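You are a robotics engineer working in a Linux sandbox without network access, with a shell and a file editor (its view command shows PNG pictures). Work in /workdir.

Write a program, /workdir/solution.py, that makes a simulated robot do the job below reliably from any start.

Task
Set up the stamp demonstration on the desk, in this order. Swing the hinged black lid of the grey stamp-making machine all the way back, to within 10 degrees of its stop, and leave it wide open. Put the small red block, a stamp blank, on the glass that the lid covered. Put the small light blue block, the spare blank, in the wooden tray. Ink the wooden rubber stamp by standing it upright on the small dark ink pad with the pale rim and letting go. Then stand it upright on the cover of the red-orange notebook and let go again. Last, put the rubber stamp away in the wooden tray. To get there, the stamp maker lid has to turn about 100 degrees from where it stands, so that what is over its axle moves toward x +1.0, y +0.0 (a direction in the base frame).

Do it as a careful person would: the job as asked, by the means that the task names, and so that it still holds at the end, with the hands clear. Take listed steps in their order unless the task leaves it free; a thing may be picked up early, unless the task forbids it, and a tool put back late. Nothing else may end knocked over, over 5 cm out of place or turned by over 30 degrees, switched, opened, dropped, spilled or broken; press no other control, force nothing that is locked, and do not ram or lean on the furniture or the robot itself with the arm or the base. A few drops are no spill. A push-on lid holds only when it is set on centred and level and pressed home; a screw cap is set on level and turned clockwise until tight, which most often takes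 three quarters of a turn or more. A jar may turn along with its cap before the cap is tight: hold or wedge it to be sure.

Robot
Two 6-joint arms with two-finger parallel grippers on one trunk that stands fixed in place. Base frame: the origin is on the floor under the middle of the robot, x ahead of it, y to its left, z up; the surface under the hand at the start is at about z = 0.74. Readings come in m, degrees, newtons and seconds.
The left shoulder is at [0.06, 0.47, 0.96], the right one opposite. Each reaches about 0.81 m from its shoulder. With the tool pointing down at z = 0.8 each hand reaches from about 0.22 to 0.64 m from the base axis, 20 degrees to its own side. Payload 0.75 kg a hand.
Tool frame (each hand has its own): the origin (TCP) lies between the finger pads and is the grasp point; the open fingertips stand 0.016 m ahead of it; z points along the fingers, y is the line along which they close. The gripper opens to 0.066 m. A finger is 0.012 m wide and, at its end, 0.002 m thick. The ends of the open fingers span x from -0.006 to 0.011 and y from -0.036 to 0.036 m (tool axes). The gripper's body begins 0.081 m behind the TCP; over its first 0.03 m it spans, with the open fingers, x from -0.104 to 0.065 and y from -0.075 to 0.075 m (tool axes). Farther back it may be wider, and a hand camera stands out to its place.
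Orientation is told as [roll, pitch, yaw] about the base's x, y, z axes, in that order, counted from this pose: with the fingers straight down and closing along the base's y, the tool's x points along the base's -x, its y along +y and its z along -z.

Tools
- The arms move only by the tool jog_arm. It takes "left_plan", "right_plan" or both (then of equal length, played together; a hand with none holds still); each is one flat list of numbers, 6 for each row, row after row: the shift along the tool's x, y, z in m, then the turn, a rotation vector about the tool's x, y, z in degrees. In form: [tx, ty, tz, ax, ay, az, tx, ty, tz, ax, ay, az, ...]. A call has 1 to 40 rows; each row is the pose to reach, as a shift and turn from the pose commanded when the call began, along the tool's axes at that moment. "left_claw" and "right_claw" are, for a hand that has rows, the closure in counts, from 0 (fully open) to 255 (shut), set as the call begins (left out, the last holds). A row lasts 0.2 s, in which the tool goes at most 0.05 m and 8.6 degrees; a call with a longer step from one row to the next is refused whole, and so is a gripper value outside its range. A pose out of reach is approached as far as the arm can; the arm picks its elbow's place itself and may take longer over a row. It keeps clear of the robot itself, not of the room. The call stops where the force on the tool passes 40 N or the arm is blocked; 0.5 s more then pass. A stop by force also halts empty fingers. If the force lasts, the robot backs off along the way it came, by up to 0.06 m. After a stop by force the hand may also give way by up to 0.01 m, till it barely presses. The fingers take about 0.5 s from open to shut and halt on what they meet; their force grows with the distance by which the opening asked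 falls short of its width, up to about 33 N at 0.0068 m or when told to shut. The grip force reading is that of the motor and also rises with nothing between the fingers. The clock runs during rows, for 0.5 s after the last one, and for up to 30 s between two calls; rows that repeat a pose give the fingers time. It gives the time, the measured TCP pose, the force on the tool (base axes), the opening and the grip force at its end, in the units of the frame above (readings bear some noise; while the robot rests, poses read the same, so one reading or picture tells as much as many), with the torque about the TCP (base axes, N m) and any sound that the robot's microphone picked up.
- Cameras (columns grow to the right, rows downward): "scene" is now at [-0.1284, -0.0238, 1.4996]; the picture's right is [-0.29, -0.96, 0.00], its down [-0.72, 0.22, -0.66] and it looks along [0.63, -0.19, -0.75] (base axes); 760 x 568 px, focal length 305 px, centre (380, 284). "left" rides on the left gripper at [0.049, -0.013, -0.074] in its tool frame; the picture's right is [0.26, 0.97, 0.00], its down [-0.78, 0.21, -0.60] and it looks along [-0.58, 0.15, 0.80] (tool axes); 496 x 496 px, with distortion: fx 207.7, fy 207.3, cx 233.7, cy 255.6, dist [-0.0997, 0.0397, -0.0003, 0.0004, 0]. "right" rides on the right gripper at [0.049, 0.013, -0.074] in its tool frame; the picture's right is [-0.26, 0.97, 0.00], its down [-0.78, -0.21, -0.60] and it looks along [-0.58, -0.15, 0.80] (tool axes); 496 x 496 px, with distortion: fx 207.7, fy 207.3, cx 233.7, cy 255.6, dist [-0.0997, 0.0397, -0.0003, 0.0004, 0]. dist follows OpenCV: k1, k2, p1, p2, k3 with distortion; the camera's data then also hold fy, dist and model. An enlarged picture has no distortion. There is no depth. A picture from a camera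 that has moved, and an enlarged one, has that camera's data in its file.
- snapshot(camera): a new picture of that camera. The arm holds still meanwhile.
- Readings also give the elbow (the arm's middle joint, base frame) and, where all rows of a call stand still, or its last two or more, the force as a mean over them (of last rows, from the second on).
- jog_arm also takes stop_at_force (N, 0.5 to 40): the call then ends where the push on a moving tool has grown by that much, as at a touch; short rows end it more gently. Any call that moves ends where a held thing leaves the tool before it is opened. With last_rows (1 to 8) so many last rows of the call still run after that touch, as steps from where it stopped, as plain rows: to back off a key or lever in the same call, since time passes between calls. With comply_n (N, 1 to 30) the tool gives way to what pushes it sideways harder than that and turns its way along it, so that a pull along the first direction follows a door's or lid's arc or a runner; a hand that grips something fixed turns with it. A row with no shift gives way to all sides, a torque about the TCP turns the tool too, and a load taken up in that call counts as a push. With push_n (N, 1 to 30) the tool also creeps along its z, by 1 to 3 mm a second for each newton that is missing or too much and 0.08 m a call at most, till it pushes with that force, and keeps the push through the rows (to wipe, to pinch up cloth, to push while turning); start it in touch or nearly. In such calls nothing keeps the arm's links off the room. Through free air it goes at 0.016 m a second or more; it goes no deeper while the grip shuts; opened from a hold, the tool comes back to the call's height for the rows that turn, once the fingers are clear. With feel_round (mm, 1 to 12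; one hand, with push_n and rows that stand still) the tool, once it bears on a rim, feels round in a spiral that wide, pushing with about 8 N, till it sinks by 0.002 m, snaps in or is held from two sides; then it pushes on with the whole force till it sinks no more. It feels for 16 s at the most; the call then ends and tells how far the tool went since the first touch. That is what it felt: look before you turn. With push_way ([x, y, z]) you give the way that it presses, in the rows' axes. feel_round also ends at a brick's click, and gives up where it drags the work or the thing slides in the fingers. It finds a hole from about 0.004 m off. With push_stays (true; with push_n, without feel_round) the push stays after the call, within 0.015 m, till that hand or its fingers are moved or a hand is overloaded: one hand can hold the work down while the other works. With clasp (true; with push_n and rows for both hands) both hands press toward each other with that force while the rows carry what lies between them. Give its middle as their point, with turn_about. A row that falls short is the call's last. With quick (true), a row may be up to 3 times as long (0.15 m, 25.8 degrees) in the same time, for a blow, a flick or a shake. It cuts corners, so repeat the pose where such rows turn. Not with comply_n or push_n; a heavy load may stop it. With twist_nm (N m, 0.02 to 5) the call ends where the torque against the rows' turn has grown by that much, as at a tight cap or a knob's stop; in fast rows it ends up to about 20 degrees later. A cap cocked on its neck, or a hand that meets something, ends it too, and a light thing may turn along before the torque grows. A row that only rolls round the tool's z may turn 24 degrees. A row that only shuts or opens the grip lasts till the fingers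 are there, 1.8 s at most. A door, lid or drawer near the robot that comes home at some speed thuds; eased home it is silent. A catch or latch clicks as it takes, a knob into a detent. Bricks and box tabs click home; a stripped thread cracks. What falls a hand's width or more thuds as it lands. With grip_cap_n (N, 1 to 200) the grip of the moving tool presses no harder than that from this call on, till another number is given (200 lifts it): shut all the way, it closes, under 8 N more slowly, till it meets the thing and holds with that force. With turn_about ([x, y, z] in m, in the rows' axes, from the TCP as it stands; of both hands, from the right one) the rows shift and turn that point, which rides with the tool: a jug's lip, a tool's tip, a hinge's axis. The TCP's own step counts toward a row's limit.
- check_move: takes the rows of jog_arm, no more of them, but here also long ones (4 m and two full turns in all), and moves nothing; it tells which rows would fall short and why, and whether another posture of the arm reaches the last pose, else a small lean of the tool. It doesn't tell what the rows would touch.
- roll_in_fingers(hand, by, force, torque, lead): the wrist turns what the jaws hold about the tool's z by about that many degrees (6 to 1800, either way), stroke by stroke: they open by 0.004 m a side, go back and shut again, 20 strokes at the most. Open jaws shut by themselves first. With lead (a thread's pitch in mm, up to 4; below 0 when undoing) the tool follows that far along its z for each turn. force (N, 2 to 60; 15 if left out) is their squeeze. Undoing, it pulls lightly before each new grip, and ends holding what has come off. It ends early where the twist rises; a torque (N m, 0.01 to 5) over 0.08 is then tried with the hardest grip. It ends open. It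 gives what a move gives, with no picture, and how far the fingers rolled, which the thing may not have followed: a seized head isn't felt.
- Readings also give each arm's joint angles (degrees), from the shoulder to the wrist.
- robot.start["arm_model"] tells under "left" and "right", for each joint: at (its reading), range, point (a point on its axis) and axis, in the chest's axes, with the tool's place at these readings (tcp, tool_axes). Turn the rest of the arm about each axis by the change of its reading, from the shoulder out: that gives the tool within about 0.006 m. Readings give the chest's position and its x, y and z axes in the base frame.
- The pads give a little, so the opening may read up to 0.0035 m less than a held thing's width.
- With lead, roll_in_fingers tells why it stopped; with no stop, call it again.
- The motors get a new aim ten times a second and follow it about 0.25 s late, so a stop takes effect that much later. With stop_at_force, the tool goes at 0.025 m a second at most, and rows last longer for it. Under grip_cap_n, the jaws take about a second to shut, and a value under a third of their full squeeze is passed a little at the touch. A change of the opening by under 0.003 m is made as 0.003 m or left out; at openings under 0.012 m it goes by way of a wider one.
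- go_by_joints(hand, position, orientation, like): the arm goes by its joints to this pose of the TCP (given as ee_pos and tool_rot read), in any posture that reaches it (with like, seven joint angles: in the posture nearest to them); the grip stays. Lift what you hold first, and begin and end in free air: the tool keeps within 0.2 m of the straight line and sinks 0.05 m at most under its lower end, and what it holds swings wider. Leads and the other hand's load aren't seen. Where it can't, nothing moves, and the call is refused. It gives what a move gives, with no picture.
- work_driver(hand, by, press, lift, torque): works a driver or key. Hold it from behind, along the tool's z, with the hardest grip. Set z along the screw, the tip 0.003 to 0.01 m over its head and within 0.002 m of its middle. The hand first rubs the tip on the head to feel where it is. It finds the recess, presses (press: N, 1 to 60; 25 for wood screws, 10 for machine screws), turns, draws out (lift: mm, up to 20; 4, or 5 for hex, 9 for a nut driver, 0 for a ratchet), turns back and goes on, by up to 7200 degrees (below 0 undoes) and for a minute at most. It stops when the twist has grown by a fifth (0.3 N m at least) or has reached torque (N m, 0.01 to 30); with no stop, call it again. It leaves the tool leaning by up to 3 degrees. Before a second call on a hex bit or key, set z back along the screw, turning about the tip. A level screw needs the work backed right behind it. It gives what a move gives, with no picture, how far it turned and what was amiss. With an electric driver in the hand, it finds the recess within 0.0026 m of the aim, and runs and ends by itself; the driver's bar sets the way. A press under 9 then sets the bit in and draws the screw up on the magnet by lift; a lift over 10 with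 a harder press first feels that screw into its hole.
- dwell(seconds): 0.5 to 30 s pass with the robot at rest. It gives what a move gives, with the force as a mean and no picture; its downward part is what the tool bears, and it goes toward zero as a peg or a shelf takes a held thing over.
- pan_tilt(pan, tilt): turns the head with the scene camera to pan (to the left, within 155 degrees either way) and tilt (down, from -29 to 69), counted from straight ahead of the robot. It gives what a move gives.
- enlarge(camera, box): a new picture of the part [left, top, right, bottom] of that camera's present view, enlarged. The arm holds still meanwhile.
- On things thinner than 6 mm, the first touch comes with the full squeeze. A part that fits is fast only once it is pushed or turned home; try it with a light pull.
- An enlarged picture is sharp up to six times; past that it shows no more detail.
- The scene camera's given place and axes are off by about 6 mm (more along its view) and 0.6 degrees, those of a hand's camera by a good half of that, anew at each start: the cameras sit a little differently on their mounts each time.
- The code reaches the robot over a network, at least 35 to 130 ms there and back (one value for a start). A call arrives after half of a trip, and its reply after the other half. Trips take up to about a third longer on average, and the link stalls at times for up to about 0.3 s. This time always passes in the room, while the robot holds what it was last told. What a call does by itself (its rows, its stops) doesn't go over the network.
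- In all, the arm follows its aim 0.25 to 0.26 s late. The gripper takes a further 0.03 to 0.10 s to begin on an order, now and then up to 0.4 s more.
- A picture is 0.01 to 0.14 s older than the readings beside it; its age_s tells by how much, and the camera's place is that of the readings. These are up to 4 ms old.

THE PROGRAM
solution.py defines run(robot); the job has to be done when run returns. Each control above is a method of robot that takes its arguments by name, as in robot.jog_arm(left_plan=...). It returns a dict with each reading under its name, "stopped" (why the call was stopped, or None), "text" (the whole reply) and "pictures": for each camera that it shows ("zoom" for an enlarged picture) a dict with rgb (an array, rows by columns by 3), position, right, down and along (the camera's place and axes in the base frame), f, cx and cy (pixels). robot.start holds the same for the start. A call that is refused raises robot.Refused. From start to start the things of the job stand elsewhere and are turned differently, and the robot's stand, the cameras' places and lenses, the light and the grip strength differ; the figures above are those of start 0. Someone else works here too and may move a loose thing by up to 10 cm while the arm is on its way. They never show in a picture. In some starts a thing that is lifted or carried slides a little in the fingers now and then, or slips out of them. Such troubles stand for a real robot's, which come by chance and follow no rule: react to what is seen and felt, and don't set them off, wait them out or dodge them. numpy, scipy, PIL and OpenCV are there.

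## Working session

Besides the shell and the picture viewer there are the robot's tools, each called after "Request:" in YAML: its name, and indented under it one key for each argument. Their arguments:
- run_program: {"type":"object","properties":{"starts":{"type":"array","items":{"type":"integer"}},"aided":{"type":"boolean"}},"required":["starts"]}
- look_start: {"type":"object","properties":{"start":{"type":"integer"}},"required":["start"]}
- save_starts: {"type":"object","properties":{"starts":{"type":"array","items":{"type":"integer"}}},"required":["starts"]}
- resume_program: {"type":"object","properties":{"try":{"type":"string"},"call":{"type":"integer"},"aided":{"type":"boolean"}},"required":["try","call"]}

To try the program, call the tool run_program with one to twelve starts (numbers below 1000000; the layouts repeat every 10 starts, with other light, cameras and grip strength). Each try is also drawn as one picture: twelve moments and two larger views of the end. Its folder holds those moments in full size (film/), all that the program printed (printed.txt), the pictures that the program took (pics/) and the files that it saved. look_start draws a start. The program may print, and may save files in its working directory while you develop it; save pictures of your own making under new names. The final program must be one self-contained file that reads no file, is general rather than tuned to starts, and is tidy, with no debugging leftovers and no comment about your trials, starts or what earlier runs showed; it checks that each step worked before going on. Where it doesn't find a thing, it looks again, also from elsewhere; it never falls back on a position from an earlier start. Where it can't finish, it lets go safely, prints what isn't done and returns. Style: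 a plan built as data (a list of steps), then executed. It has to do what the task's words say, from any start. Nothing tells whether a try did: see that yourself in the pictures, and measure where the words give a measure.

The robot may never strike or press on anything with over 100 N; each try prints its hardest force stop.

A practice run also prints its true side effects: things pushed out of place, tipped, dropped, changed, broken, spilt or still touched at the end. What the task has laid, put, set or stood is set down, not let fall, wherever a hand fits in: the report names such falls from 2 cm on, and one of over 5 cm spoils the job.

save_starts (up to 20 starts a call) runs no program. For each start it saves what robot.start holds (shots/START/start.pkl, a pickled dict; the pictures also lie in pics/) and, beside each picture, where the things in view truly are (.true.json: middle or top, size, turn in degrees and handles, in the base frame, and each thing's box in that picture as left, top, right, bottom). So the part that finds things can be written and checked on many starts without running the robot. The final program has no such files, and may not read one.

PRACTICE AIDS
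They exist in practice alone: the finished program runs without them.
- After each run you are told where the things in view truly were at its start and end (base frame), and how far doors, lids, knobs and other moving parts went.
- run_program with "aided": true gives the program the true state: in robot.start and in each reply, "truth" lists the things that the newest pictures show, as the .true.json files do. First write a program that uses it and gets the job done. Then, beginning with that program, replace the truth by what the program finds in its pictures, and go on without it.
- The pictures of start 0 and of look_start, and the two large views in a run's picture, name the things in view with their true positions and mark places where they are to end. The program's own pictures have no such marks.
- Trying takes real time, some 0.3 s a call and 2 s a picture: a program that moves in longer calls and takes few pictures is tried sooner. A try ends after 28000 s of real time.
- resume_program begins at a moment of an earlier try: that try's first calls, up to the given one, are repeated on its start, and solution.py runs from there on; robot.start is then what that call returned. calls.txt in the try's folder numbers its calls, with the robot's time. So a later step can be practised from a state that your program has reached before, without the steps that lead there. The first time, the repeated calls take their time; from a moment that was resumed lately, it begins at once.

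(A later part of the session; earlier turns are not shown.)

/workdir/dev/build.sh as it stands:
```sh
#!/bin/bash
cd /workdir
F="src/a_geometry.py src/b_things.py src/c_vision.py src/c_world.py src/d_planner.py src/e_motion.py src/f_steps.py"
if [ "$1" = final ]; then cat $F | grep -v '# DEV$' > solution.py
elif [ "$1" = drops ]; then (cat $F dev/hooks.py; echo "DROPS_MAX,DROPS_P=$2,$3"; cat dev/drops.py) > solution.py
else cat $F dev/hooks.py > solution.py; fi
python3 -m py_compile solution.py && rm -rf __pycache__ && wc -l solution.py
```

Request:
run_program:
  starts: [410,411,412,413,414,415,416,417,418,419]
  aided: true

```text
start 410: the program ran to its end; ended at 341 s after 231 calls; force stops 0; side effects: none; picture: runs/013_start410/film.png
truly, at the start (base frame, m): stamp maker lid middle [0.571, -0.13, 0.872], turned to -0.0 degrees (shut 0.0, open 100.0); self-inking stamp blank middle [0.465, -0.306, 0.759], turned 7.0 degrees; self-inking stamp blank middle [0.641, -0.313, 0.759], turned 49.0 degrees; finished work tray middle [0.531, 0.137, 0.752], turned -152.0 degrees; rubber stamp middle [0.375, -0.398, 0.777], turned -167.0 degrees; ink pad middle [0.31, -0.011, 0.747], turned 114.0 degrees; pocket notebook middle [0.276, -0.224, 0.744], turned -179.0 degrees; flash key of the stamp maker middle [0.48, -0.218, 0.835], slid to -0.0 (shut 0.0, open 0.004); order clipboard middle [0.39, 0.39, 0.744], turned -90.0 degrees
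truly, at the end (base frame, m): stamp maker lid middle [0.661, -0.13, 0.983], turned to 99.6 degrees (shut 0.0, open 100.0); self-inking stamp blank middle [0.582, -0.128, 0.851], turned 180.0 degrees; stamp maker glass top [0.58, -0.13, 0.832], turned -90.0 degrees; self-inking stamp blank middle [0.493, 0.119, 0.764], turned 117.0 degrees; finished work tray middle [0.531, 0.137, 0.752], turned -152.0 degrees; rubber stamp middle [0.567, 0.157, 0.782], turned 18.0 degrees; ink pad middle [0.31, -0.011, 0.747], turned 115.0 degrees; pocket notebook middle [0.275, -0.224, 0.744], turned -179.0 degrees; order clipboard middle [0.39, 0.39, 0.744], turned -90.0 degrees; flash key of the stamp maker middle [0.48, -0.218, 0.835], slid to -0.0 (shut 0.0, open 0.004); invitation sample album middle [0.402, 0.765, 0.762], turned -98.0 degrees
truly, parts that move: stamp maker lid turns from 0 (shut) to 100 (open) degrees: -0 at the start, -0 to 99.6 on the way, 99.6 at the end; flash key of the stamp maker slides from 0 (shut) to 4 (open) mm: -0 at the start, -0 to -0 on the way, -0 at the end; stamp maker power switch turns from -25 (shut) to 25 (open) degrees: -25 at the start, -25 to -25 on the way, -25 at the end
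looks 107 real 533s
red bl h-0/0 t4 blue b h0/-1 t0 blue b h-0/0 t1 rubber h2/-0 t1 rubber h1/1 t0 rubber h0/-0 t2
put the blue blank in the tray: the blue blank has been moved

start 411: the program ran to its end; ended at 392 s after 256 calls; force stops 0; side effects: none; picture: runs/013_start411/film.png
truly, at the start (base frame, m): stamp maker lid middle [0.521, -0.08, 0.872], turned to -0.0 degrees (shut 0.0, open 100.0); self-inking stamp blank middle [0.387, -0.251, 0.759], turned 168.0 degrees; self-inking stamp blank middle [0.562, -0.242, 0.759], turned -77.0 degrees; finished work tray middle [0.537, 0.138, 0.752], turned 175.0 degrees; rubber stamp middle [0.304, -0.282, 0.777], turned -23.0 degrees; ink pad middle [0.235, 0.229, 0.747], turned -15.0 degrees; pocket notebook middle [0.301, -0.114, 0.744], turned -31.0 degrees; flash key of the stamp maker middle [0.43, -0.168, 0.835], slid to -0.0 (shut 0.0, open 0.004); order clipboard middle [0.34, 0.44, 0.744], turned -90.0 degrees
truly, at the end (base frame, m): stamp maker lid middle [0.61, -0.08, 0.983], turned to 99.1 degrees (shut 0.0, open 100.0); self-inking stamp blank middle [0.531, -0.078, 0.851], turned -1.0 degrees; stamp maker glass top [0.53, -0.08, 0.832], turned -90.0 degrees; self-inking stamp blank middle [0.495, 0.14, 0.764], turned -92.0 degrees; finished work tray middle [0.537, 0.138, 0.752], turned 175.0 degrees; rubber stamp middle [0.573, 0.132, 0.782], turned 5.0 degrees; ink pad middle [0.236, 0.228, 0.747], turned -15.0 degrees; pocket notebook middle [0.301, -0.114, 0.744], turned -31.0 degrees; order clipboard middle [0.34, 0.44, 0.744], turned -90.0 degrees; flash key of the stamp maker middle [0.43, -0.168, 0.835], slid to -0.0 (shut 0.0, open 0.004)
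truly, parts that move: stamp maker lid turns from 0 (shut) to 100 (open) degrees: -0 at the start, -0 to 99.1 on the way, 99.1 at the end; flash key of the stamp maker slides from 0 (shut) to 4 (open) mm: -0 at the start, -0 to -0 on the way, -0 at the end; stamp maker power switch turns from -25 (shut) to 25 (open) degrees: -25 at the start, -25 to -25 on the way, -25 at the end
looks 119 real 662s
red bl h-0/-1 t2 blue b h0/1 t1 blue b h-0/0 t1 rubber h0/-1 t0 rubber h1/3 t1 rubber h1/1 t0 rubber h-0/-2 t2

start 412: the program ran to its end; ended at 346 s after 228 calls; force stops 0; side effects: none; picture: runs/013_start412/film.png
truly, at the start (base frame, m): stamp maker lid middle [0.571, -0.08, 0.872], turned to -0.0 degrees (shut 0.0, open 100.0); self-inking stamp blank middle [0.597, -0.251, 0.759], turned 104.0 degrees; self-inking stamp blank middle [0.702, -0.328, 0.759], turned -106.0 degrees; finished work tray middle [0.521, 0.149, 0.752], turned 34.0 degrees; rubber stamp middle [0.42, -0.266, 0.777], turned 179.0 degrees; ink pad middle [0.352, 0.031, 0.747], turned -73.0 degrees; pocket notebook middle [0.265, -0.134, 0.744], turned 44.0 degrees; flash key of the stamp maker middle [0.48, -0.168, 0.835], slid to -0.0 (shut 0.0, open 0.004); order clipboard middle [0.39, 0.44, 0.744], turned -90.0 degrees
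truly, at the end (base frame, m): stamp maker lid middle [0.66, -0.08, 0.983], turned to 99.3 degrees (shut 0.0, open 100.0); self-inking stamp blank middle [0.58, -0.078, 0.851], turned 1.0 degrees; stamp maker glass top [0.58, -0.08, 0.832], turned -90.0 degrees; self-inking stamp blank middle [0.555, 0.169, 0.764], turned -57.0 degrees; finished work tray middle [0.522, 0.148, 0.752], turned 33.0 degrees; rubber stamp middle [0.489, 0.126, 0.782], turned 34.0 degrees; ink pad middle [0.352, 0.03, 0.747], turned -73.0 degrees; pocket notebook middle [0.265, -0.134, 0.744], turned 43.0 degrees; order clipboard middle [0.39, 0.44, 0.744], turned -90.0 degrees; flash key of the stamp maker middle [0.48, -0.168, 0.835], slid to -0.0 (shut 0.0, open 0.004)
truly, parts that move: stamp maker lid turns from 0 (shut) to 100 (open) degrees: -0 at the start, -0 to 99.3 on the way, 99.3 at the end; flash key of the stamp maker slides from 0 (shut) to 4 (open) mm: -0 at the start, -0 to -0 on the way, -0 at the end; stamp maker power switch turns from -25 (shut) to 25 (open) degrees: -25 at the start, -25 to -25 on the way, -25 at the end
looks 105 real 557s
red bl h-0/-1 t1 blue b h0/3 t2 blue b h0/-0 t1 rubber h3/1 t1 rubber h2/0 t0 rubber h0/2 t2

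start 413: the program ran to its end; ended at 392 s after 227 calls; force stops 0; side effects: none; picture: runs/013_start413/film.png
truly, at the start (base frame, m): stamp maker lid middle [0.521, -0.08, 0.872], turned to -0.0 degrees (shut 0.0, open 100.0); self-inking stamp blank middle [0.46, -0.319, 0.759], turned 108.0 degrees; self-inking stamp blank middle [0.617, -0.315, 0.759], turned 7.0 degrees; finished work tray middle [0.56, 0.21, 0.752], turned 93.0 degrees; rubber stamp middle [0.387, -0.354, 0.777], turned -127.0 degrees; ink pad middle [0.219, 0.068, 0.747], turned 103.0 degrees; pocket notebook middle [0.227, -0.146, 0.744], turned -19.0 degrees; flash key of the stamp maker middle [0.43, -0.168, 0.835], slid to -0.0 (shut 0.0, open 0.004); order clipboard middle [0.34, 0.44, 0.744], turned -90.0 degrees
truly, at the end (base frame, m): stamp maker lid middle [0.608, -0.08, 0.983], turned to 97.8 degrees (shut 0.0, open 100.0); self-inking stamp blank middle [0.531, -0.08, 0.851], turned 180.0 degrees; stamp maker glass top [0.53, -0.08, 0.832], turned -90.0 degrees; self-inking stamp blank middle [0.563, 0.255, 0.764], turned -177.0 degrees; finished work tray middle [0.56, 0.211, 0.752], turned 92.0 degrees; rubber stamp middle [0.564, 0.17, 0.782], turned 82.0 degrees; ink pad middle [0.219, 0.068, 0.747], turned 103.0 degrees; pocket notebook middle [0.227, -0.145, 0.744], turned -19.0 degrees; order clipboard middle [0.34, 0.44, 0.744], turned -90.0 degrees; flash key of the stamp maker middle [0.43, -0.168, 0.835], slid to -0.0 (shut 0.0, open 0.004); stamp offer sign middle [0.76, 0.402, 1.05], turned -78.0 degrees
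truly, parts that move: stamp maker lid turns from 0 (shut) to 100 (open) degrees: -0 at the start, -0 to 97.8 on the way, 97.8 at the end; flash key of the stamp maker slides from 0 (shut) to 4 (open) mm: -0 at the start, -0 to -0 on the way, -0 at the end; stamp maker power switch turns from -25 (shut) to 25 (open) degrees: -25 at the start, -25 to -25 on the way, -25 at the end
looks 103 real 635s
red bl h-0/-0 t1 blue b h0/0 t1 blue b h3/7 t0 rubber h2/-3 t2 rubber h2/-0 t1 rubber h1/-0 t0

start 414: the program ran to its end; ended at 311 s after 224 calls; force stops 0; side effects: none; picture: runs/013_start414/film.png
truly, at the start (base frame, m): stamp maker lid middle [0.571, -0.13, 0.872], turned to -0.0 degrees (shut 0.0, open 100.0); self-inking stamp blank middle [0.518, -0.432, 0.759], turned 162.0 degrees; self-inking stamp blank middle [0.651, -0.359, 0.759], turned 82.0 degrees; finished work tray middle [0.567, 0.144, 0.752], turned 7.0 degrees; rubber stamp middle [0.423, -0.454, 0.777], turned -162.0 degrees; ink pad middle [0.343, -0.048, 0.747], turned -136.0 degrees; pocket notebook middle [0.287, -0.187, 0.744], turned 115.0 degrees; flash key of the stamp maker middle [0.48, -0.218, 0.835], slid to -0.0 (shut 0.0, open 0.004); order clipboard middle [0.39, 0.39, 0.744], turned -90.0 degrees
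truly, at the end (base frame, m): stamp maker lid middle [0.661, -0.13, 0.983], turned to 99.8 degrees (shut 0.0, open 100.0); self-inking stamp blank middle [0.58, -0.133, 0.851], turned 0.0 degrees; stamp maker glass top [0.58, -0.13, 0.832], turned -90.0 degrees; self-inking stamp blank middle [0.533, 0.138, 0.764], turned 97.0 degrees; finished work tray middle [0.57, 0.142, 0.752], turned 7.0 degrees; rubber stamp middle [0.61, 0.147, 0.782], turned -164.0 degrees; ink pad middle [0.343, -0.05, 0.747], turned -136.0 degrees; pocket notebook middle [0.287, -0.186, 0.744], turned 115.0 degrees; order clipboard middle [0.39, 0.39, 0.744], turned -90.0 degrees; flash key of the stamp maker middle [0.48, -0.218, 0.835], slid to -0.0 (shut 0.0, open 0.004); invitation sample album middle [0.402, 0.765, 0.762], turned -98.0 degrees
truly, parts that move: stamp maker lid turns from 0 (shut) to 100 (open) degrees: -0 at the start, -0 to 99.8 on the way, 99.8 at the end; flash key of the stamp maker slides from 0 (shut) to 4 (open) mm: -0 at the start, -0 to -0 on the way, -0 at the end; stamp maker power switch turns from -25 (shut) to 25 (open) degrees: -25 at the start, -25 to -25 on the way, -25 at the end
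looks 103 real 489s
red bl h-0/-1 t1 blue b h0/-1 t0 blue b h-1/0 t3 rubber h3/2 t3 rubber h3/1 t0 rubber h-0/1 t3

start 415: the program ran to its end; ended at 348 s after 231 calls; force stops 0; side effects: none; picture: runs/013_start415/film.png
truly, at the start (base frame, m): stamp maker lid middle [0.571, -0.08, 0.872], turned to -0.0 degrees (shut 0.0, open 100.0); self-inking stamp blank middle [0.631, -0.289, 0.759], turned 171.0 degrees; self-inking stamp blank middle [0.673, -0.372, 0.759], turned -134.0 degrees; finished work tray middle [0.515, 0.129, 0.752], turned -163.0 degrees; rubber stamp middle [0.426, -0.341, 0.777], turned -152.0 degrees; ink pad middle [0.229, 0.086, 0.747], turned 102.0 degrees; pocket notebook middle [0.337, -0.094, 0.744], turned 132.0 degrees; flash key of the stamp maker middle [0.48, -0.168, 0.835], slid to -0.0 (shut 0.0, open 0.004); order clipboard middle [0.39, 0.44, 0.744], turned -90.0 degrees
truly, at the end (base frame, m): stamp maker lid middle [0.659, -0.08, 0.983], turned to 98.6 degrees (shut 0.0, open 100.0); self-inking stamp blank middle [0.58, -0.08, 0.851], turned 180.0 degrees; stamp maker glass top [0.58, -0.08, 0.832], turned -90.0 degrees; self-inking stamp blank middle [0.477, 0.117, 0.764], turned -72.0 degrees; finished work tray middle [0.516, 0.128, 0.752], turned -163.0 degrees; rubber stamp middle [0.555, 0.137, 0.782], turned -153.0 degrees; ink pad middle [0.229, 0.087, 0.747], turned 102.0 degrees; pocket notebook middle [0.337, -0.094, 0.744], turned 132.0 degrees; order clipboard middle [0.39, 0.44, 0.744], turned -90.0 degrees; flash key of the stamp maker middle [0.48, -0.168, 0.835], slid to -0.0 (shut 0.0, open 0.004)
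truly, parts that move: stamp maker lid turns from 0 (shut) to 100 (open) degrees: -0 at the start, -0 to 98.6 on the way, 98.6 at the end; flash key of the stamp maker slides from 0 (shut) to 4 (open) mm: -0 at the start, -0 to -0 on the way, -0 at the end; stamp maker power switch turns from -25 (shut) to 25 (open) degrees: -25 at the start, -25 to -25 on the way, -25 at the end
looks 104 real 517s
red bl h-0/-1 t1 blue b h0/1 t1 blue b h-0/1 t2 rubber h0/3 t3 rubber h2/2 t0 rubber h-0/2 t1

start 416: the program ran to its end; ended at 359 s after 256 calls; force stops 0; side effects: none; picture: runs/013_start416/film.png
truly, at the start (base frame, m): stamp maker lid middle [0.571, -0.13, 0.872], turned to -0.0 degrees (shut 0.0, open 100.0); self-inking stamp blank middle [0.45, -0.461, 0.759], turned 47.0 degrees; self-inking stamp blank middle [0.638, -0.461, 0.759], turned -45.0 degrees; finished work tray middle [0.532, 0.189, 0.752], turned 4.0 degrees; rubber stamp middle [0.426, -0.327, 0.777], turned -118.0 degrees; ink pad middle [0.383, -0.051, 0.747], turned 153.0 degrees; pocket notebook middle [0.274, -0.268, 0.744], turned -68.0 degrees; flash key of the stamp maker middle [0.48, -0.218, 0.835], slid to -0.0 (shut 0.0, open 0.004); order clipboard middle [0.39, 0.39, 0.744], turned -90.0 degrees
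truly, at the end (base frame, m): stamp maker lid middle [0.66, -0.13, 0.983], turned to 99.3 degrees (shut 0.0, open 100.0); self-inking stamp blank middle [0.582, -0.132, 0.851], turned -180.0 degrees; stamp maker glass top [0.58, -0.13, 0.832], turned -90.0 degrees; self-inking stamp blank middle [0.493, 0.186, 0.764], turned 95.0 degrees; finished work tray middle [0.532, 0.189, 0.752], turned 4.0 degrees; rubber stamp middle [0.572, 0.193, 0.782], turned 15.0 degrees; ink pad middle [0.383, -0.051, 0.747], turned 153.0 degrees; pocket notebook middle [0.274, -0.268, 0.744], turned -68.0 degrees; order clipboard middle [0.39, 0.39, 0.744], turned -90.0 degrees; flash key of the stamp maker middle [0.48, -0.218, 0.835], slid to -0.0 (shut 0.0, open 0.004); invitation sample album middle [0.402, 0.765, 0.762], turned -98.0 degrees
truly, parts that move: stamp maker lid turns from 0 (shut) to 100 (open) degrees: -0 at the start, -0 to 99.3 on the way, 99.3 at the end; flash key of the stamp maker slides from 0 (shut) to 4 (open) mm: -0 at the start, -0 to -0 on the way, -0 at the end; stamp maker power switch turns from -25 (shut) to 25 (open) degrees: -25 at the start, -25 to -25 on the way, -25 at the end
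looks 116 real 594s
red bl h-0/-3 t0 blue b h0/1 t1 blue b h-1/0 t1 rubber h2/1 t0 rubber h2/1 t0 rubber h0/-0 t1 rubber h1/-0 t1

start 417: the program ran to its end; ended at 398 s after 233 calls; force stops 0; side effects: none; picture: runs/013_start417/film.png
truly, at the start (base frame, m): stamp maker lid middle [0.571, -0.13, 0.872], turned to -0.0 degrees (shut 0.0, open 100.0); self-inking stamp blank middle [0.477, -0.441, 0.759], turned 43.0 degrees; self-inking stamp blank middle [0.487, -0.297, 0.759], turned 51.0 degrees; finished work tray middle [0.504, 0.116, 0.752], turned -19.0 degrees; rubber stamp middle [0.36, -0.369, 0.777], turned -6.0 degrees; ink pad middle [0.25, 0.142, 0.747], turned -87.0 degrees; pocket notebook middle [0.283, -0.21, 0.744], turned -90.0 degrees; flash key of the stamp maker middle [0.48, -0.218, 0.835], slid to -0.0 (shut 0.0, open 0.004)
truly, at the end (base frame, m): stamp maker lid middle [0.661, -0.13, 0.983], turned to 99.7 degrees (shut 0.0, open 100.0); self-inking stamp blank middle [0.584, -0.128, 0.851], turned 180.0 degrees; stamp maker glass top [0.58, -0.13, 0.832], turned -90.0 degrees; self-inking stamp blank middle [0.468, 0.127, 0.764], turned 72.0 degrees; finished work tray middle [0.506, 0.114, 0.752], turned -19.0 degrees; rubber stamp middle [0.545, 0.099, 0.782], turned -8.0 degrees; ink pad middle [0.25, 0.144, 0.747], turned -88.0 degrees; pocket notebook middle [0.283, -0.21, 0.744], turned -90.0 degrees; order clipboard middle [0.39, 0.39, 0.744], turned -90.0 degrees; flash key of the stamp maker middle [0.48, -0.218, 0.835], slid to -0.0 (shut 0.0, open 0.004); invitation sample album middle [0.402, 0.765, 0.762], turned -98.0 degrees
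truly, parts that move: stamp maker lid turns from 0 (shut) to 100 (open) degrees: -0 at the start, -0 to 99.7 on the way, 99.7 at the end; flash key of the stamp maker slides from 0 (shut) to 4 (open) mm: -0 at the start, -0 to -0 on the way, -0 at the end; stamp maker power switch turns from -25 (shut) to 25 (open) degrees: -25 at the start, -25 to -25 on the way, -25 at the end
looks 109 real 665s
red bl h4/3 t3 blue b h0/-2 t1 blue b h0/-0 t2 rubber h4/2 t1 rubber h1/1 t1 rubber h-1/1 t2
put the red blank on the glass: the red blank has been moved

start 418: the program ran to its end; ended at 351 s after 230 calls; force stops 0; side effects: none; picture: runs/013_start418/film.png
truly, at the start (base frame, m): stamp maker lid middle [0.571, -0.13, 0.872], turned to -0.0 degrees (shut 0.0, open 100.0); self-inking stamp blank middle [0.483, -0.287, 0.759], turned -41.0 degrees; self-inking stamp blank middle [0.622, -0.457, 0.759], turned 152.0 degrees; finished work tray middle [0.521, 0.121, 0.752], turned 176.0 degrees; rubber stamp middle [0.379, -0.344, 0.777], turned -115.0 degrees; ink pad middle [0.283, 0.08, 0.747], turned 150.0 degrees; pocket notebook middle [0.338, -0.175, 0.744], turned -84.0 degrees; flash key of the stamp maker middle [0.48, -0.218, 0.835], slid to -0.0 (shut 0.0, open 0.004); order clipboard middle [0.39, 0.39, 0.744], turned -90.0 degrees
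truly, at the end (base frame, m): stamp maker lid middle [0.661, -0.13, 0.983], turned to 100.0 degrees (shut 0.0, open 100.0); self-inking stamp blank middle [0.586, -0.13, 0.851], turned 179.0 degrees; stamp maker glass top [0.58, -0.13, 0.832], turned -90.0 degrees; self-inking stamp blank middle [0.482, 0.124, 0.764], turned -94.0 degrees; finished work tray middle [0.522, 0.121, 0.752], turned 176.0 degrees; rubber stamp middle [0.561, 0.117, 0.782], turned 6.0 degrees; ink pad middle [0.283, 0.08, 0.747], turned 150.0 degrees; pocket notebook middle [0.338, -0.174, 0.744], turned -84.0 degrees; order clipboard middle [0.39, 0.39, 0.744], turned -90.0 degrees; flash key of the stamp maker middle [0.48, -0.218, 0.835], slid to -0.0 (shut 0.0, open 0.004); invitation sample album middle [0.402, 0.765, 0.762], turned -98.0 degrees
truly, parts that move: stamp maker lid turns from 0 (shut) to 100 (open) degrees: -0 at the start, -0 to 100 on the way, 100 at the end; flash key of the stamp maker slides from 0 (shut) to 4 (open) mm: -0 at the start, -0 to -0 on the way, -0 at the end; stamp maker power switch turns from -25 (shut) to 25 (open) degrees: -25 at the start, -25 to -25 on the way, -25 at the end
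looks 105 real 572s
red bl h-0/-2 t0 blue b h0/1 t1 blue b h-0/0 t2 rubber h1/1 t1 rubber h1/2 t0 rubber h0/1 t1

start 419: the program ran to its end; ended at 368 s after 232 calls; force stops 0; side effects: none; picture: runs/013_start419/film.png
truly, at the start (base frame, m): stamp maker lid middle [0.521, -0.08, 0.872], turned to -0.0 degrees (shut 0.0, open 100.0); self-inking stamp blank middle [0.481, -0.236, 0.759], turned -134.0 degrees; self-inking stamp blank middle [0.712, -0.305, 0.759], turned 70.0 degrees; finished work tray middle [0.513, 0.16, 0.752], turned 96.0 degrees; rubber stamp middle [0.399, -0.277, 0.777], turned -41.0 degrees; ink pad middle [0.322, 0.165, 0.747], turned 70.0 degrees; pocket notebook middle [0.285, -0.113, 0.744], turned -175.0 degrees; flash key of the stamp maker middle [0.43, -0.168, 0.835], slid to -0.0 (shut 0.0, open 0.004); order clipboard middle [0.34, 0.44, 0.744], turned -90.0 degrees
truly, at the end (base frame, m): stamp maker lid middle [0.611, -0.08, 0.983], turned to 100.0 degrees (shut 0.0, open 100.0); self-inking stamp blank middle [0.53, -0.077, 0.851], turned -178.0 degrees; stamp maker glass top [0.53, -0.08, 0.832], turned -90.0 degrees; self-inking stamp blank middle [0.511, 0.197, 0.764], turned -173.0 degrees; finished work tray middle [0.514, 0.16, 0.752], turned 96.0 degrees; rubber stamp middle [0.518, 0.121, 0.782], turned -84.0 degrees; ink pad middle [0.323, 0.168, 0.747], turned 69.0 degrees; pocket notebook middle [0.285, -0.112, 0.744], turned -175.0 degrees; order clipboard middle [0.34, 0.44, 0.744], turned -90.0 degrees; flash key of the stamp maker middle [0.43, -0.168, 0.835], slid to -0.0 (shut 0.0, open 0.004); stamp offer sign middle [0.76, 0.402, 1.05], turned -78.0 degrees
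truly, parts that move: stamp maker lid turns from 0 (shut) to 100 (open) degrees: -0 at the start, -0 to 100 on the way, 100 at the end; flash key of the stamp maker slides from 0 (shut) to 4 (open) mm: -0 at the start, -0 to -0 on the way, -0 at the end; stamp maker power switch turns from -25 (shut) to 25 (open) degrees: -25 at the start, -25 to -25 on the way, -25 at the end
looks 107 real 557s
red bl h-0/-2 t0 blue b h0/3 t2 blue b h-1/1 t2 rubber h1/4 t1 rubber h1/1 t1 rubber h-1/0 t2
```

```bash
cd /workdir; cat tmp/rec_pad.txt tmp/rec_blue.txt; dev/build.sh drops 2 '{"red blank":0.15,"blue blank":0.15,"rubber stamp":0.35}'
```

```text
011_start220 miss48l miss72s miss75r
011_start221 miss87l
011_start222 miss48l miss72r
011_start223 miss6r miss96r
011_start224 miss45l
011_start225 miss6r miss69r
011_start226 miss69s miss114s
011_start227 miss75r
011_start228 miss6r miss102s
011_start229 miss36r miss39r
ink pad {'hit': 31, 'miss': 18, 'fp': 0, 'stance': 0, 'na': 321} 347s
011_start220 miss15s miss72s miss87s miss96l miss99s miss105s
011_start221 miss87l miss111s miss114s miss117s
011_start222 miss60s miss99s miss108s
011_start223 miss117l
011_start224 miss72r miss84s miss93s miss99s miss105s
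011_start225 miss18r
011_start226 miss30r miss69s miss72r miss84s miss111s
011_start227 miss15s miss27s miss96s miss105s
011_start228 FP72r(0.91/0.5/m0.73@[0.19 0.06 0.76]) miss84s miss96s miss99s miss102s
011_start229 miss15s
blue blank {'hit': 84, 'miss': 34, 'fp': 1, 'stance': 0, 'na': 204} 75s
1924 solution.py
```

Request:
run_program:
  starts: [420,421,422,423,424,425,426,427,428,429]
  aided: true

```text
start 420: the program ran to its end; ended at 311 s after 222 calls; force stops 0; side effects: none; picture: runs/014_start420/film.png
truly, at the start (base frame, m): stamp maker lid middle [0.571, -0.13, 0.872], turned to -0.0 degrees (shut 0.0, open 100.0); self-inking stamp blank middle [0.465, -0.306, 0.759], turned 7.0 degrees; self-inking stamp blank middle [0.641, -0.313, 0.759], turned 49.0 degrees; finished work tray middle [0.531, 0.137, 0.752], turned -152.0 degrees; rubber stamp middle [0.375, -0.398, 0.777], turned -167.0 degrees; ink pad middle [0.31, -0.011, 0.747], turned 114.0 degrees; pocket notebook middle [0.276, -0.224, 0.744], turned -179.0 degrees; flash key of the stamp maker middle [0.48, -0.218, 0.835], slid to -0.0 (shut 0.0, open 0.004); order clipboard middle [0.39, 0.39, 0.744], turned -90.0 degrees
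truly, at the end (base frame, m): stamp maker lid middle [0.661, -0.13, 0.983], turned to 99.8 degrees (shut 0.0, open 100.0); self-inking stamp blank middle [0.581, -0.133, 0.851], turned 0.0 degrees; stamp maker glass top [0.58, -0.13, 0.832], turned -90.0 degrees; self-inking stamp blank middle [0.496, 0.117, 0.764], turned 118.0 degrees; finished work tray middle [0.532, 0.136, 0.752], turned -152.0 degrees; rubber stamp middle [0.57, 0.154, 0.782], turned 18.0 degrees; ink pad middle [0.309, -0.011, 0.747], turned 115.0 degrees; pocket notebook middle [0.276, -0.224, 0.744], turned -179.0 degrees; order clipboard middle [0.39, 0.39, 0.744], turned -90.0 degrees; flash key of the stamp maker middle [0.48, -0.218, 0.835], slid to -0.0 (shut 0.0, open 0.004); invitation sample album middle [0.402, 0.765, 0.762], turned -98.0 degrees
truly, parts that move: stamp maker lid turns from 0 (shut) to 100 (open) degrees: -0 at the start, -0 to 99.8 on the way, 99.8 at the end; flash key of the stamp maker slides from 0 (shut) to 4 (open) mm: -0 at the start, -0 to -0 on the way, -0 at the end; stamp maker power switch turns from -25 (shut) to 25 (open) degrees: -25 at the start, -25 to -25 on the way, -25 at the end
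looks 102 real 642s
red bl h-0/-2 t1 blue b h0/-0 t1 blue b h-0/-1 t1 rubber h2/0 t0 rubber h1/1 t1 rubber h-0/-1 t2

start 421: the program ran to its end; ended at 340 s after 254 calls; force stops 0; side effects: none; picture: runs/014_start421/film.png
truly, at the start (base frame, m): stamp maker lid middle [0.521, -0.08, 0.872], turned to -0.0 degrees (shut 0.0, open 100.0); self-inking stamp blank middle [0.387, -0.251, 0.759], turned 168.0 degrees; self-inking stamp blank middle [0.562, -0.242, 0.759], turned -77.0 degrees; finished work tray middle [0.537, 0.138, 0.752], turned 175.0 degrees; rubber stamp middle [0.304, -0.282, 0.777], turned -23.0 degrees; ink pad middle [0.235, 0.229, 0.747], turned -15.0 degrees; pocket notebook middle [0.301, -0.114, 0.744], turned -31.0 degrees; flash key of the stamp maker middle [0.43, -0.168, 0.835], slid to -0.0 (shut 0.0, open 0.004); order clipboard middle [0.34, 0.44, 0.744], turned -90.0 degrees
truly, at the end (base frame, m): stamp maker lid middle [0.609, -0.08, 0.983], turned to 98.3 degrees (shut 0.0, open 100.0); self-inking stamp blank middle [0.53, -0.081, 0.851], turned -2.0 degrees; stamp maker glass top [0.53, -0.08, 0.832], turned -90.0 degrees; self-inking stamp blank middle [0.494, 0.136, 0.764], turned -95.0 degrees; finished work tray middle [0.535, 0.135, 0.752], turned 175.0 degrees; rubber stamp middle [0.562, 0.131, 0.782], turned 6.0 degrees; ink pad middle [0.236, 0.228, 0.747], turned -15.0 degrees; pocket notebook middle [0.301, -0.115, 0.744], turned -31.0 degrees; order clipboard middle [0.34, 0.44, 0.744], turned -90.0 degrees; flash key of the stamp maker middle [0.43, -0.168, 0.835], slid to -0.0 (shut 0.0, open 0.004)
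truly, parts that move: stamp maker lid turns from 0 (shut) to 100 (open) degrees: -0 at the start, -0 to 98.3 on the way, 98.3 at the end; flash key of the stamp maker slides from 0 (shut) to 4 (open) mm: -0 at the start, -0 to -0 on the way, -0 at the end; stamp maker power switch turns from -25 (shut) to 25 (open) degrees: -25 at the start, -25 to -25 on the way, -25 at the end
looks 120 real 773s
red bl h-0/-1 t1 blue b h0/2 t2 blue b h1/1 t1 rubber h0/-2 t1 rubber h1/2 t1 rubber h1/1 t0 rubber h0/1 t12

start 422: the program ran to its end; ended at 434 s after 262 calls; force stops 0; side effects: none; picture: runs/014_start422/film.png
truly, at the start (base frame, m): stamp maker lid middle [0.571, -0.08, 0.872], turned to -0.0 degrees (shut 0.0, open 100.0); self-inking stamp blank middle [0.597, -0.251, 0.759], turned 104.0 degrees; self-inking stamp blank middle [0.702, -0.328, 0.759], turned -106.0 degrees; finished work tray middle [0.521, 0.149, 0.752], turned 34.0 degrees; rubber stamp middle [0.42, -0.266, 0.777], turned 179.0 degrees; ink pad middle [0.352, 0.031, 0.747], turned -73.0 degrees; pocket notebook middle [0.265, -0.134, 0.744], turned 44.0 degrees; flash key of the stamp maker middle [0.48, -0.168, 0.835], slid to -0.0 (shut 0.0, open 0.004); order clipboard middle [0.39, 0.44, 0.744], turned -90.0 degrees
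truly, at the end (base frame, m): stamp maker lid middle [0.661, -0.08, 0.983], turned to 100.0 degrees (shut 0.0, open 100.0); self-inking stamp blank middle [0.584, -0.08, 0.851], turned 0.0 degrees; stamp maker glass top [0.58, -0.08, 0.832], turned -90.0 degrees; self-inking stamp blank middle [0.487, 0.126, 0.764], turned -56.0 degrees; finished work tray middle [0.522, 0.149, 0.752], turned 33.0 degrees; rubber stamp middle [0.554, 0.173, 0.782], turned -155.0 degrees; ink pad middle [0.352, 0.032, 0.747], turned -73.0 degrees; pocket notebook middle [0.265, -0.134, 0.744], turned 43.0 degrees; order clipboard middle [0.39, 0.44, 0.744], turned -90.0 degrees; flash key of the stamp maker middle [0.48, -0.168, 0.835], slid to -0.0 (shut 0.0, open 0.004)
truly, parts that move: stamp maker lid turns from 0 (shut) to 100 (open) degrees: -0 at the start, -0 to 100 on the way, 100 at the end; flash key of the stamp maker slides from 0 (shut) to 4 (open) mm: -0 at the start, -0 to -0 on the way, -0 at the end; stamp maker power switch turns from -25 (shut) to 25 (open) degrees: -25 at the start, -25 to -25 on the way, -25 at the end
looks 122 real 990s
red bl h-0/-1 t4 blue b h0/1 t3 blue b h-0/-0 t2 rubber h2/2 t1 rubber h2/2 t1 rubber h1/0 t1
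DROP rubber stamp [ 0.27 -0.1   0.8 ]
put the rubber stamp on the notebook: the rubber stamp slipped out of the fingers

start 423: the program ran to its end; ended at 514 s after 304 calls; force stops 0; side effects: none; picture: runs/014_start423/film.png
truly, at the start (base frame, m): stamp maker lid middle [0.521, -0.08, 0.872], turned to -0.0 degrees (shut 0.0, open 100.0); self-inking stamp blank middle [0.46, -0.319, 0.759], turned 108.0 degrees; self-inking stamp blank middle [0.617, -0.315, 0.759], turned 7.0 degrees; finished work tray middle [0.56, 0.21, 0.752], turned 93.0 degrees; rubber stamp middle [0.387, -0.354, 0.777], turned -127.0 degrees; ink pad middle [0.219, 0.068, 0.747], turned 103.0 degrees; pocket notebook middle [0.227, -0.146, 0.744], turned -19.0 degrees; flash key of the stamp maker middle [0.43, -0.168, 0.835], slid to -0.0 (shut 0.0, open 0.004); order clipboard middle [0.34, 0.44, 0.744], turned -90.0 degrees
truly, at the end (base frame, m): stamp maker lid middle [0.61, -0.08, 0.983], turned to 98.9 degrees (shut 0.0, open 100.0); self-inking stamp blank middle [0.531, -0.079, 0.851], turned -170.0 degrees; stamp maker glass top [0.53, -0.08, 0.832], turned -90.0 degrees; self-inking stamp blank middle [0.563, 0.169, 0.764], turned -178.0 degrees; finished work tray middle [0.561, 0.21, 0.752], turned 93.0 degrees; rubber stamp middle [0.564, 0.251, 0.782], turned 83.0 degrees; ink pad middle [0.219, 0.067, 0.747], turned 103.0 degrees; pocket notebook middle [0.227, -0.146, 0.744], turned -19.0 degrees; order clipboard middle [0.34, 0.44, 0.744], turned -90.0 degrees; flash key of the stamp maker middle [0.43, -0.168, 0.835], slid to -0.0 (shut 0.0, open 0.004)
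truly, parts that move: stamp maker lid turns from 0 (shut) to 100 (open) degrees: -0 at the start, -0 to 98.9 on the way, 98.9 at the end; flash key of the stamp maker slides from 0 (shut) to 4 (open) mm: -0 at the start, -0 to -0 on the way, -0 at the end; stamp maker power switch turns from -25 (shut) to 25 (open) degrees: -25 at the start, -25 to -25 on the way, -25 at the end
looks 144 real 1211s
red bl h-0/39 t177 blue b h0/-1 t1 blue b h0/-0 t1 rubber h5/-1 t3 rubber h2/-2 t4 rubber h1/1 t1
DROP red blank [ 0.47 -0.21  0.89]
put the red blank on the glass: the red blank slipped out of the fingers
put the red blank on the glass: the red blank has been moved
put the red blank on the glass: the red blank has been moved
DROP blue blank [0.37 0.09 0.81]
put the blue blank in the tray: the blue blank slipped out of the fingers

start 424: the program ran to its end; ended at 439 s after 315 calls; force stops 0; side effects: none; picture: runs/014_start424/film.png
truly, at the start (base frame, m): stamp maker lid middle [0.571, -0.13, 0.872], turned to -0.0 degrees (shut 0.0, open 100.0); self-inking stamp blank middle [0.518, -0.432, 0.759], turned 162.0 degrees; self-inking stamp blank middle [0.651, -0.359, 0.759], turned 82.0 degrees; finished work tray middle [0.567, 0.144, 0.752], turned 7.0 degrees; rubber stamp middle [0.423, -0.454, 0.777], turned -162.0 degrees; ink pad middle [0.343, -0.048, 0.747], turned -136.0 degrees; pocket notebook middle [0.287, -0.187, 0.744], turned 115.0 degrees; flash key of the stamp maker middle [0.48, -0.218, 0.835], slid to -0.0 (shut 0.0, open 0.004); order clipboard middle [0.39, 0.39, 0.744], turned -90.0 degrees
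truly, at the end (base frame, m): stamp maker lid middle [0.661, -0.13, 0.983], turned to 100.0 degrees (shut 0.0, open 100.0); self-inking stamp blank middle [0.582, -0.126, 0.849], turned -180.0 degrees; stamp maker glass top [0.58, -0.13, 0.832], turned -90.0 degrees; self-inking stamp blank middle [0.526, 0.139, 0.764], turned 97.0 degrees; finished work tray middle [0.567, 0.144, 0.752], turned 7.0 degrees; rubber stamp middle [0.599, 0.147, 0.782], turned -4.0 degrees; ink pad middle [0.342, -0.049, 0.747], turned -136.0 degrees; pocket notebook middle [0.287, -0.186, 0.744], turned 115.0 degrees; order clipboard middle [0.39, 0.39, 0.744], turned -90.0 degrees; flash key of the stamp maker middle [0.48, -0.218, 0.835], slid to -0.0 (shut 0.0, open 0.004); invitation sample album middle [0.402, 0.765, 0.762], turned -98.0 degrees
truly, parts that move: stamp maker lid turns from 0 (shut) to 100 (open) degrees: -0 at the start, -0 to 100 on the way, 100 at the end; flash key of the stamp maker slides from 0 (shut) to 4 (open) mm: -0 at the start, -0 to -0 on the way, -0 at the end; stamp maker power switch turns from -25 (shut) to 25 (open) degrees: -25 at the start, -25 to -25 on the way, -25 at the end
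looks 149 real 1092s
red bl h-0/15 t88 blue b h0/0 t2 blue b h1/-0 t2 rubber h3/2 t1 rubber h3/0 t0 rubber h0/-0 t0 rubber h1/1 t2
DROP red blank [ 0.52 -0.24  0.89]
put the red blank on the glass: the red blank slipped out of the fingers
put the red blank on the glass: the red blank has been moved
DROP rubber stamp [ 0.36 -0.14  0.87]
put the rubber stamp in the tray: the rubber stamp slipped out of the fingers
put the rubber stamp in the tray: no arm can take the rubber stamp there
put the rubber stamp in the tray: no arm can take the rubber stamp there
put the rubber stamp in the tray: no arm can take the rubber stamp there
put the rubber stamp in the tray: no arm can take the rubber stamp there
put the rubber stamp in the tray: no arm can take the rubber stamp there
put the rubber stamp in the tray: no arm can take the rubber stamp there

start 425: the program ran to its end; ended at 433 s after 234 calls; force stops 0; side effects: none; picture: runs/014_start425/film.png
truly, at the start (base frame, m): stamp maker lid middle [0.571, -0.08, 0.872], turned to -0.0 degrees (shut 0.0, open 100.0); self-inking stamp blank middle [0.631, -0.289, 0.759], turned 171.0 degrees; self-inking stamp blank middle [0.673, -0.372, 0.759], turned -134.0 degrees; finished work tray middle [0.515, 0.129, 0.752], turned -163.0 degrees; rubber stamp middle [0.426, -0.341, 0.777], turned -152.0 degrees; ink pad middle [0.229, 0.086, 0.747], turned 102.0 degrees; pocket notebook middle [0.337, -0.094, 0.744], turned 132.0 degrees; flash key of the stamp maker middle [0.48, -0.168, 0.835], slid to -0.0 (shut 0.0, open 0.004); order clipboard middle [0.39, 0.44, 0.744], turned -90.0 degrees
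truly, at the end (base frame, m): stamp maker lid middle [0.656, -0.08, 0.983], turned to 96.6 degrees (shut 0.0, open 100.0); self-inking stamp blank middle [0.579, -0.076, 0.851], turned 180.0 degrees; stamp maker glass top [0.58, -0.08, 0.832], turned -90.0 degrees; self-inking stamp blank middle [0.476, 0.118, 0.764], turned -73.0 degrees; finished work tray middle [0.517, 0.128, 0.752], turned -163.0 degrees; rubber stamp middle [0.555, 0.137, 0.782], turned 27.0 degrees; ink pad middle [0.229, 0.088, 0.747], turned 102.0 degrees; pocket notebook middle [0.337, -0.094, 0.744], turned 132.0 degrees; order clipboard middle [0.39, 0.44, 0.744], turned -90.0 degrees; flash key of the stamp maker middle [0.48, -0.168, 0.835], slid to -0.0 (shut 0.0, open 0.004)
truly, parts that move: stamp maker lid turns from 0 (shut) to 100 (open) degrees: -0 at the start, -0 to 96.6 on the way, 96.6 at the end; flash key of the stamp maker slides from 0 (shut) to 4 (open) mm: -0 at the start, -0 to -0 on the way, -0 at the end; stamp maker power switch turns from -25 (shut) to 25 (open) degrees: -25 at the start, -25 to -25 on the way, -25 at the end
looks 107 real 1043s
red bl h-0/-0 t3 blue b h0/1 t0 blue b h-0/1 t2 rubber h0/3 t3 rubber h1/2 t1 rubber h-1/1 t2
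put the blue blank in the tray: the blue blank has been moved

start 426: the program ran to its end; ended at 507 s after 358 calls; force stops 0; side effects: none; picture: runs/014_start426/film.png
truly, at the start (base frame, m): stamp maker lid middle [0.571, -0.13, 0.872], turned to -0.0 degrees (shut 0.0, open 100.0); self-inking stamp blank middle [0.45, -0.461, 0.759], turned 47.0 degrees; self-inking stamp blank middle [0.638, -0.461, 0.759], turned -45.0 degrees; finished work tray middle [0.532, 0.189, 0.752], turned 4.0 degrees; rubber stamp middle [0.426, -0.327, 0.777], turned -118.0 degrees; ink pad middle [0.383, -0.051, 0.747], turned 153.0 degrees; pocket notebook middle [0.274, -0.268, 0.744], turned -68.0 degrees; flash key of the stamp maker middle [0.48, -0.218, 0.835], slid to -0.0 (shut 0.0, open 0.004); order clipboard middle [0.39, 0.39, 0.744], turned -90.0 degrees
truly, at the end (base frame, m): stamp maker lid middle [0.661, -0.13, 0.983], turned to 100.0 degrees (shut 0.0, open 100.0); self-inking stamp blank middle [0.58, -0.128, 0.851], turned 0.0 degrees; stamp maker glass top [0.58, -0.13, 0.832], turned -90.0 degrees; self-inking stamp blank middle [0.491, 0.185, 0.764], turned 94.0 degrees; finished work tray middle [0.532, 0.189, 0.752], turned 4.0 degrees; rubber stamp middle [0.572, 0.19, 0.782], turned 174.0 degrees; ink pad middle [0.382, -0.052, 0.747], turned 153.0 degrees; pocket notebook middle [0.274, -0.267, 0.744], turned -67.0 degrees; order clipboard middle [0.39, 0.39, 0.744], turned -90.0 degrees; flash key of the stamp maker middle [0.48, -0.218, 0.835], slid to -0.0 (shut 0.0, open 0.004); invitation sample album middle [0.402, 0.765, 0.762], turned -98.0 degrees
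truly, parts that move: stamp maker lid turns from 0 (shut) to 100 (open) degrees: -0 at the start, -0 to 100 on the way, 100 at the end; flash key of the stamp maker slides from 0 (shut) to 4 (open) mm: -0 at the start, -0 to -0 on the way, -0 at the end; stamp maker power switch turns from -25 (shut) to 25 (open) degrees: -25 at the start, -25 to -25 on the way, -25 at the end
looks 162 real 1239s
red bl h0/-1 t0 red bl h-0/-1 t1 blue b h0/0 t1 blue b h0/1 t1 rubber h-3/19 t93 rubber h3/1 t0 rubber h-0/0 t2 rubber h0/-2 t0 rubber h-0/-1 t0
put the red blank on the glass: the red blank has slid in the fingers
DROP rubber stamp [ 0.35 -0.21  0.83]
put the rubber stamp on the ink pad: the rubber stamp slipped out of the fingers
DROP rubber stamp [ 0.3  -0.24  0.83]
put the rubber stamp on the ink pad: the rubber stamp slipped out of the fingers

start 427: the program ran to its end; ended at 357 s after 232 calls; force stops 0; side effects: none; picture: runs/014_start427/film.png
truly, at the start (base frame, m): stamp maker lid middle [0.571, -0.13, 0.872], turned to -0.0 degrees (shut 0.0, open 100.0); self-inking stamp blank middle [0.477, -0.441, 0.759], turned 43.0 degrees; self-inking stamp blank middle [0.487, -0.297, 0.759], turned 51.0 degrees; finished work tray middle [0.504, 0.116, 0.752], turned -19.0 degrees; rubber stamp middle [0.36, -0.369, 0.777], turned -6.0 degrees; ink pad middle [0.25, 0.142, 0.747], turned -87.0 degrees; pocket notebook middle [0.283, -0.21, 0.744], turned -90.0 degrees; flash key of the stamp maker middle [0.48, -0.218, 0.835], slid to -0.0 (shut 0.0, open 0.004); order clipboard middle [0.39, 0.39, 0.744], turned -90.0 degrees
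truly, at the end (base frame, m): stamp maker lid middle [0.661, -0.13, 0.983], turned to 100.0 degrees (shut 0.0, open 100.0); self-inking stamp blank middle [0.58, -0.127, 0.851], turned -180.0 degrees; stamp maker glass top [0.58, -0.13, 0.832], turned -90.0 degrees; self-inking stamp blank middle [0.467, 0.127, 0.764], turned 71.0 degrees; finished work tray middle [0.504, 0.116, 0.752], turned -19.0 degrees; rubber stamp middle [0.542, 0.103, 0.782], turned -9.0 degrees; ink pad middle [0.25, 0.144, 0.747], turned -88.0 degrees; pocket notebook middle [0.283, -0.21, 0.744], turned -90.0 degrees; order clipboard middle [0.39, 0.39, 0.744], turned -90.0 degrees; flash key of the stamp maker middle [0.48, -0.218, 0.835], slid to -0.0 (shut 0.0, open 0.004); invitation sample album middle [0.402, 0.765, 0.762], turned -98.0 degrees
truly, parts that move: stamp maker lid turns from 0 (shut) to 100 (open) degrees: -0 at the start, -0 to 100 on the way, 100 at the end; flash key of the stamp maker slides from 0 (shut) to 4 (open) mm: -0 at the start, -0 to -0 on the way, -0 at the end; stamp maker power switch turns from -25 (shut) to 25 (open) degrees: -25 at the start, -25 to -25 on the way, -25 at the end
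looks 109 real 846s
red bl h-0/-1 t2 blue b h0/-2 t1 blue b h-0/1 t1 rubber h4/3 t2 rubber h2/2 t0 rubber h-1/-1 t1
put the rubber stamp on the notebook: the hand met something on its way to the rubber stamp

start 428: the program ran to its end; ended at 415 s after 289 calls; force stops 0; side effects: none; picture: runs/014_start428/film.png
truly, at the start (base frame, m): stamp maker lid middle [0.571, -0.13, 0.872], turned to -0.0 degrees (shut 0.0, open 100.0); self-inking stamp blank middle [0.483, -0.287, 0.759], turned -41.0 degrees; self-inking stamp blank middle [0.622, -0.457, 0.759], turned 153.0 degrees; finished work tray middle [0.521, 0.121, 0.752], turned 176.0 degrees; rubber stamp middle [0.379, -0.344, 0.777], turned -115.0 degrees; ink pad middle [0.283, 0.08, 0.747], turned 150.0 degrees; pocket notebook middle [0.338, -0.175, 0.744], turned -84.0 degrees; flash key of the stamp maker middle [0.48, -0.218, 0.835], slid to -0.0 (shut 0.0, open 0.004); order clipboard middle [0.39, 0.39, 0.744], turned -90.0 degrees
truly, at the end (base frame, m): stamp maker lid middle [0.661, -0.13, 0.983], turned to 100.0 degrees (shut 0.0, open 100.0); self-inking stamp blank middle [0.579, -0.127, 0.851], turned 178.0 degrees; stamp maker glass top [0.58, -0.13, 0.832], turned -90.0 degrees; self-inking stamp blank middle [0.48, 0.123, 0.764], turned -93.0 degrees; finished work tray middle [0.523, 0.12, 0.752], turned 176.0 degrees; rubber stamp middle [0.564, 0.118, 0.782], turned -174.0 degrees; ink pad middle [0.282, 0.079, 0.747], turned 151.0 degrees; pocket notebook middle [0.338, -0.175, 0.744], turned -84.0 degrees; order clipboard middle [0.39, 0.39, 0.744], turned -90.0 degrees; flash key of the stamp maker middle [0.48, -0.218, 0.835], slid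 to -0.0 (shut 0.0, open 0.004); invitation sample album middle [0.402, 0.765, 0.762], turned -98.0 degrees
truly, parts that move: stamp maker lid turns from 0 (shut) to 100 (open) degrees: -0 at the start, -0 to 100 on the way, 100 at the end; flash key of the stamp maker slides from 0 (shut) to 4 (open) mm: -0 at the start, -0 to -0 on the way, -0 at the end; stamp maker power switch turns from -25 (shut) to 25 (open) degrees: -25 at the start, -25 to -25 on the way, -25 at the end
looks 129 real 957s
red bl h-0/-1 t2 blue b h0/-0 t0 blue b h-0/3 t0 rubber h2/-1 t0 rubber h1/2 t1 rubber h-0/-1 t1
DROP blue blank [ 0.61 -0.45  0.8 ]
put the blue blank in the tray: the blue blank slipped out of the fingers
put the blue blank in the tray: the blue blank slipped out of the fingers
DROP rubber stamp [ 0.32 -0.03  0.82]
put the rubber stamp on the notebook: the rubber stamp slipped out of the fingers

start 429: the program ran to its end; ended at 396 s after 267 calls; force stops 0; side effects: none; picture: runs/014_start429/film.png
truly, at the start (base frame, m): stamp maker lid middle [0.521, -0.08, 0.872], turned to -0.0 degrees (shut 0.0, open 100.0); self-inking stamp blank middle [0.481, -0.236, 0.759], turned -134.0 degrees; self-inking stamp blank middle [0.712, -0.305, 0.759], turned 70.0 degrees; finished work tray middle [0.513, 0.16, 0.752], turned 96.0 degrees; rubber stamp middle [0.399, -0.277, 0.777], turned -41.0 degrees; ink pad middle [0.322, 0.165, 0.747], turned 70.0 degrees; pocket notebook middle [0.285, -0.113, 0.744], turned -175.0 degrees; flash key of the stamp maker middle [0.43, -0.168, 0.835], slid to -0.0 (shut 0.0, open 0.004); order clipboard middle [0.34, 0.44, 0.744], turned -90.0 degrees
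truly, at the end (base frame, m): stamp maker lid middle [0.611, -0.08, 0.983], turned to 100.0 degrees (shut 0.0, open 100.0); self-inking stamp blank middle [0.531, -0.082, 0.851], turned -179.0 degrees; stamp maker glass top [0.53, -0.08, 0.832], turned -90.0 degrees; self-inking stamp blank middle [0.519, 0.12, 0.776], turned -175.0 degrees; finished work tray middle [0.513, 0.16, 0.752], turned 96.0 degrees; rubber stamp middle [0.511, 0.201, 0.782], turned -95.0 degrees; ink pad middle [0.322, 0.166, 0.747], turned 70.0 degrees; pocket notebook middle [0.285, -0.113, 0.744], turned -175.0 degrees; order clipboard middle [0.34, 0.44, 0.744], turned -90.0 degrees; flash key of the stamp maker middle [0.43, -0.168, 0.835], slid to -0.0 (shut 0.0, open 0.004); stamp offer sign middle [0.76, 0.402, 1.05], turned -78.0 degrees
truly, parts that move: stamp maker lid turns from 0 (shut) to 100 (open) degrees: -0 at the start, -0 to 100 on the way, 100 at the end; flash key of the stamp maker slides from 0 (shut) to 4 (open) mm: -0 at the start, -0 to -0 on the way, -0 at the end; stamp maker power switch turns from -25 (shut) to 25 (open) degrees: -25 at the start, -25 to -25 on the way, -25 at the end
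looks 122 real 934s
red bl h-0/-2 t0 blue b h0/19 t87 blue b h-0/32 t91 rubber h1/4 t1 rubber h2/2 t2 rubber h-0/2 t2
DROP blue blank [ 0.64 -0.32  0.86]
put the blue blank in the tray: the blue blank slipped out of the fingers
DROP blue blank [0.48 0.16 0.84]
put the blue blank in the tray: the blue blank slipped out of the fingers
```

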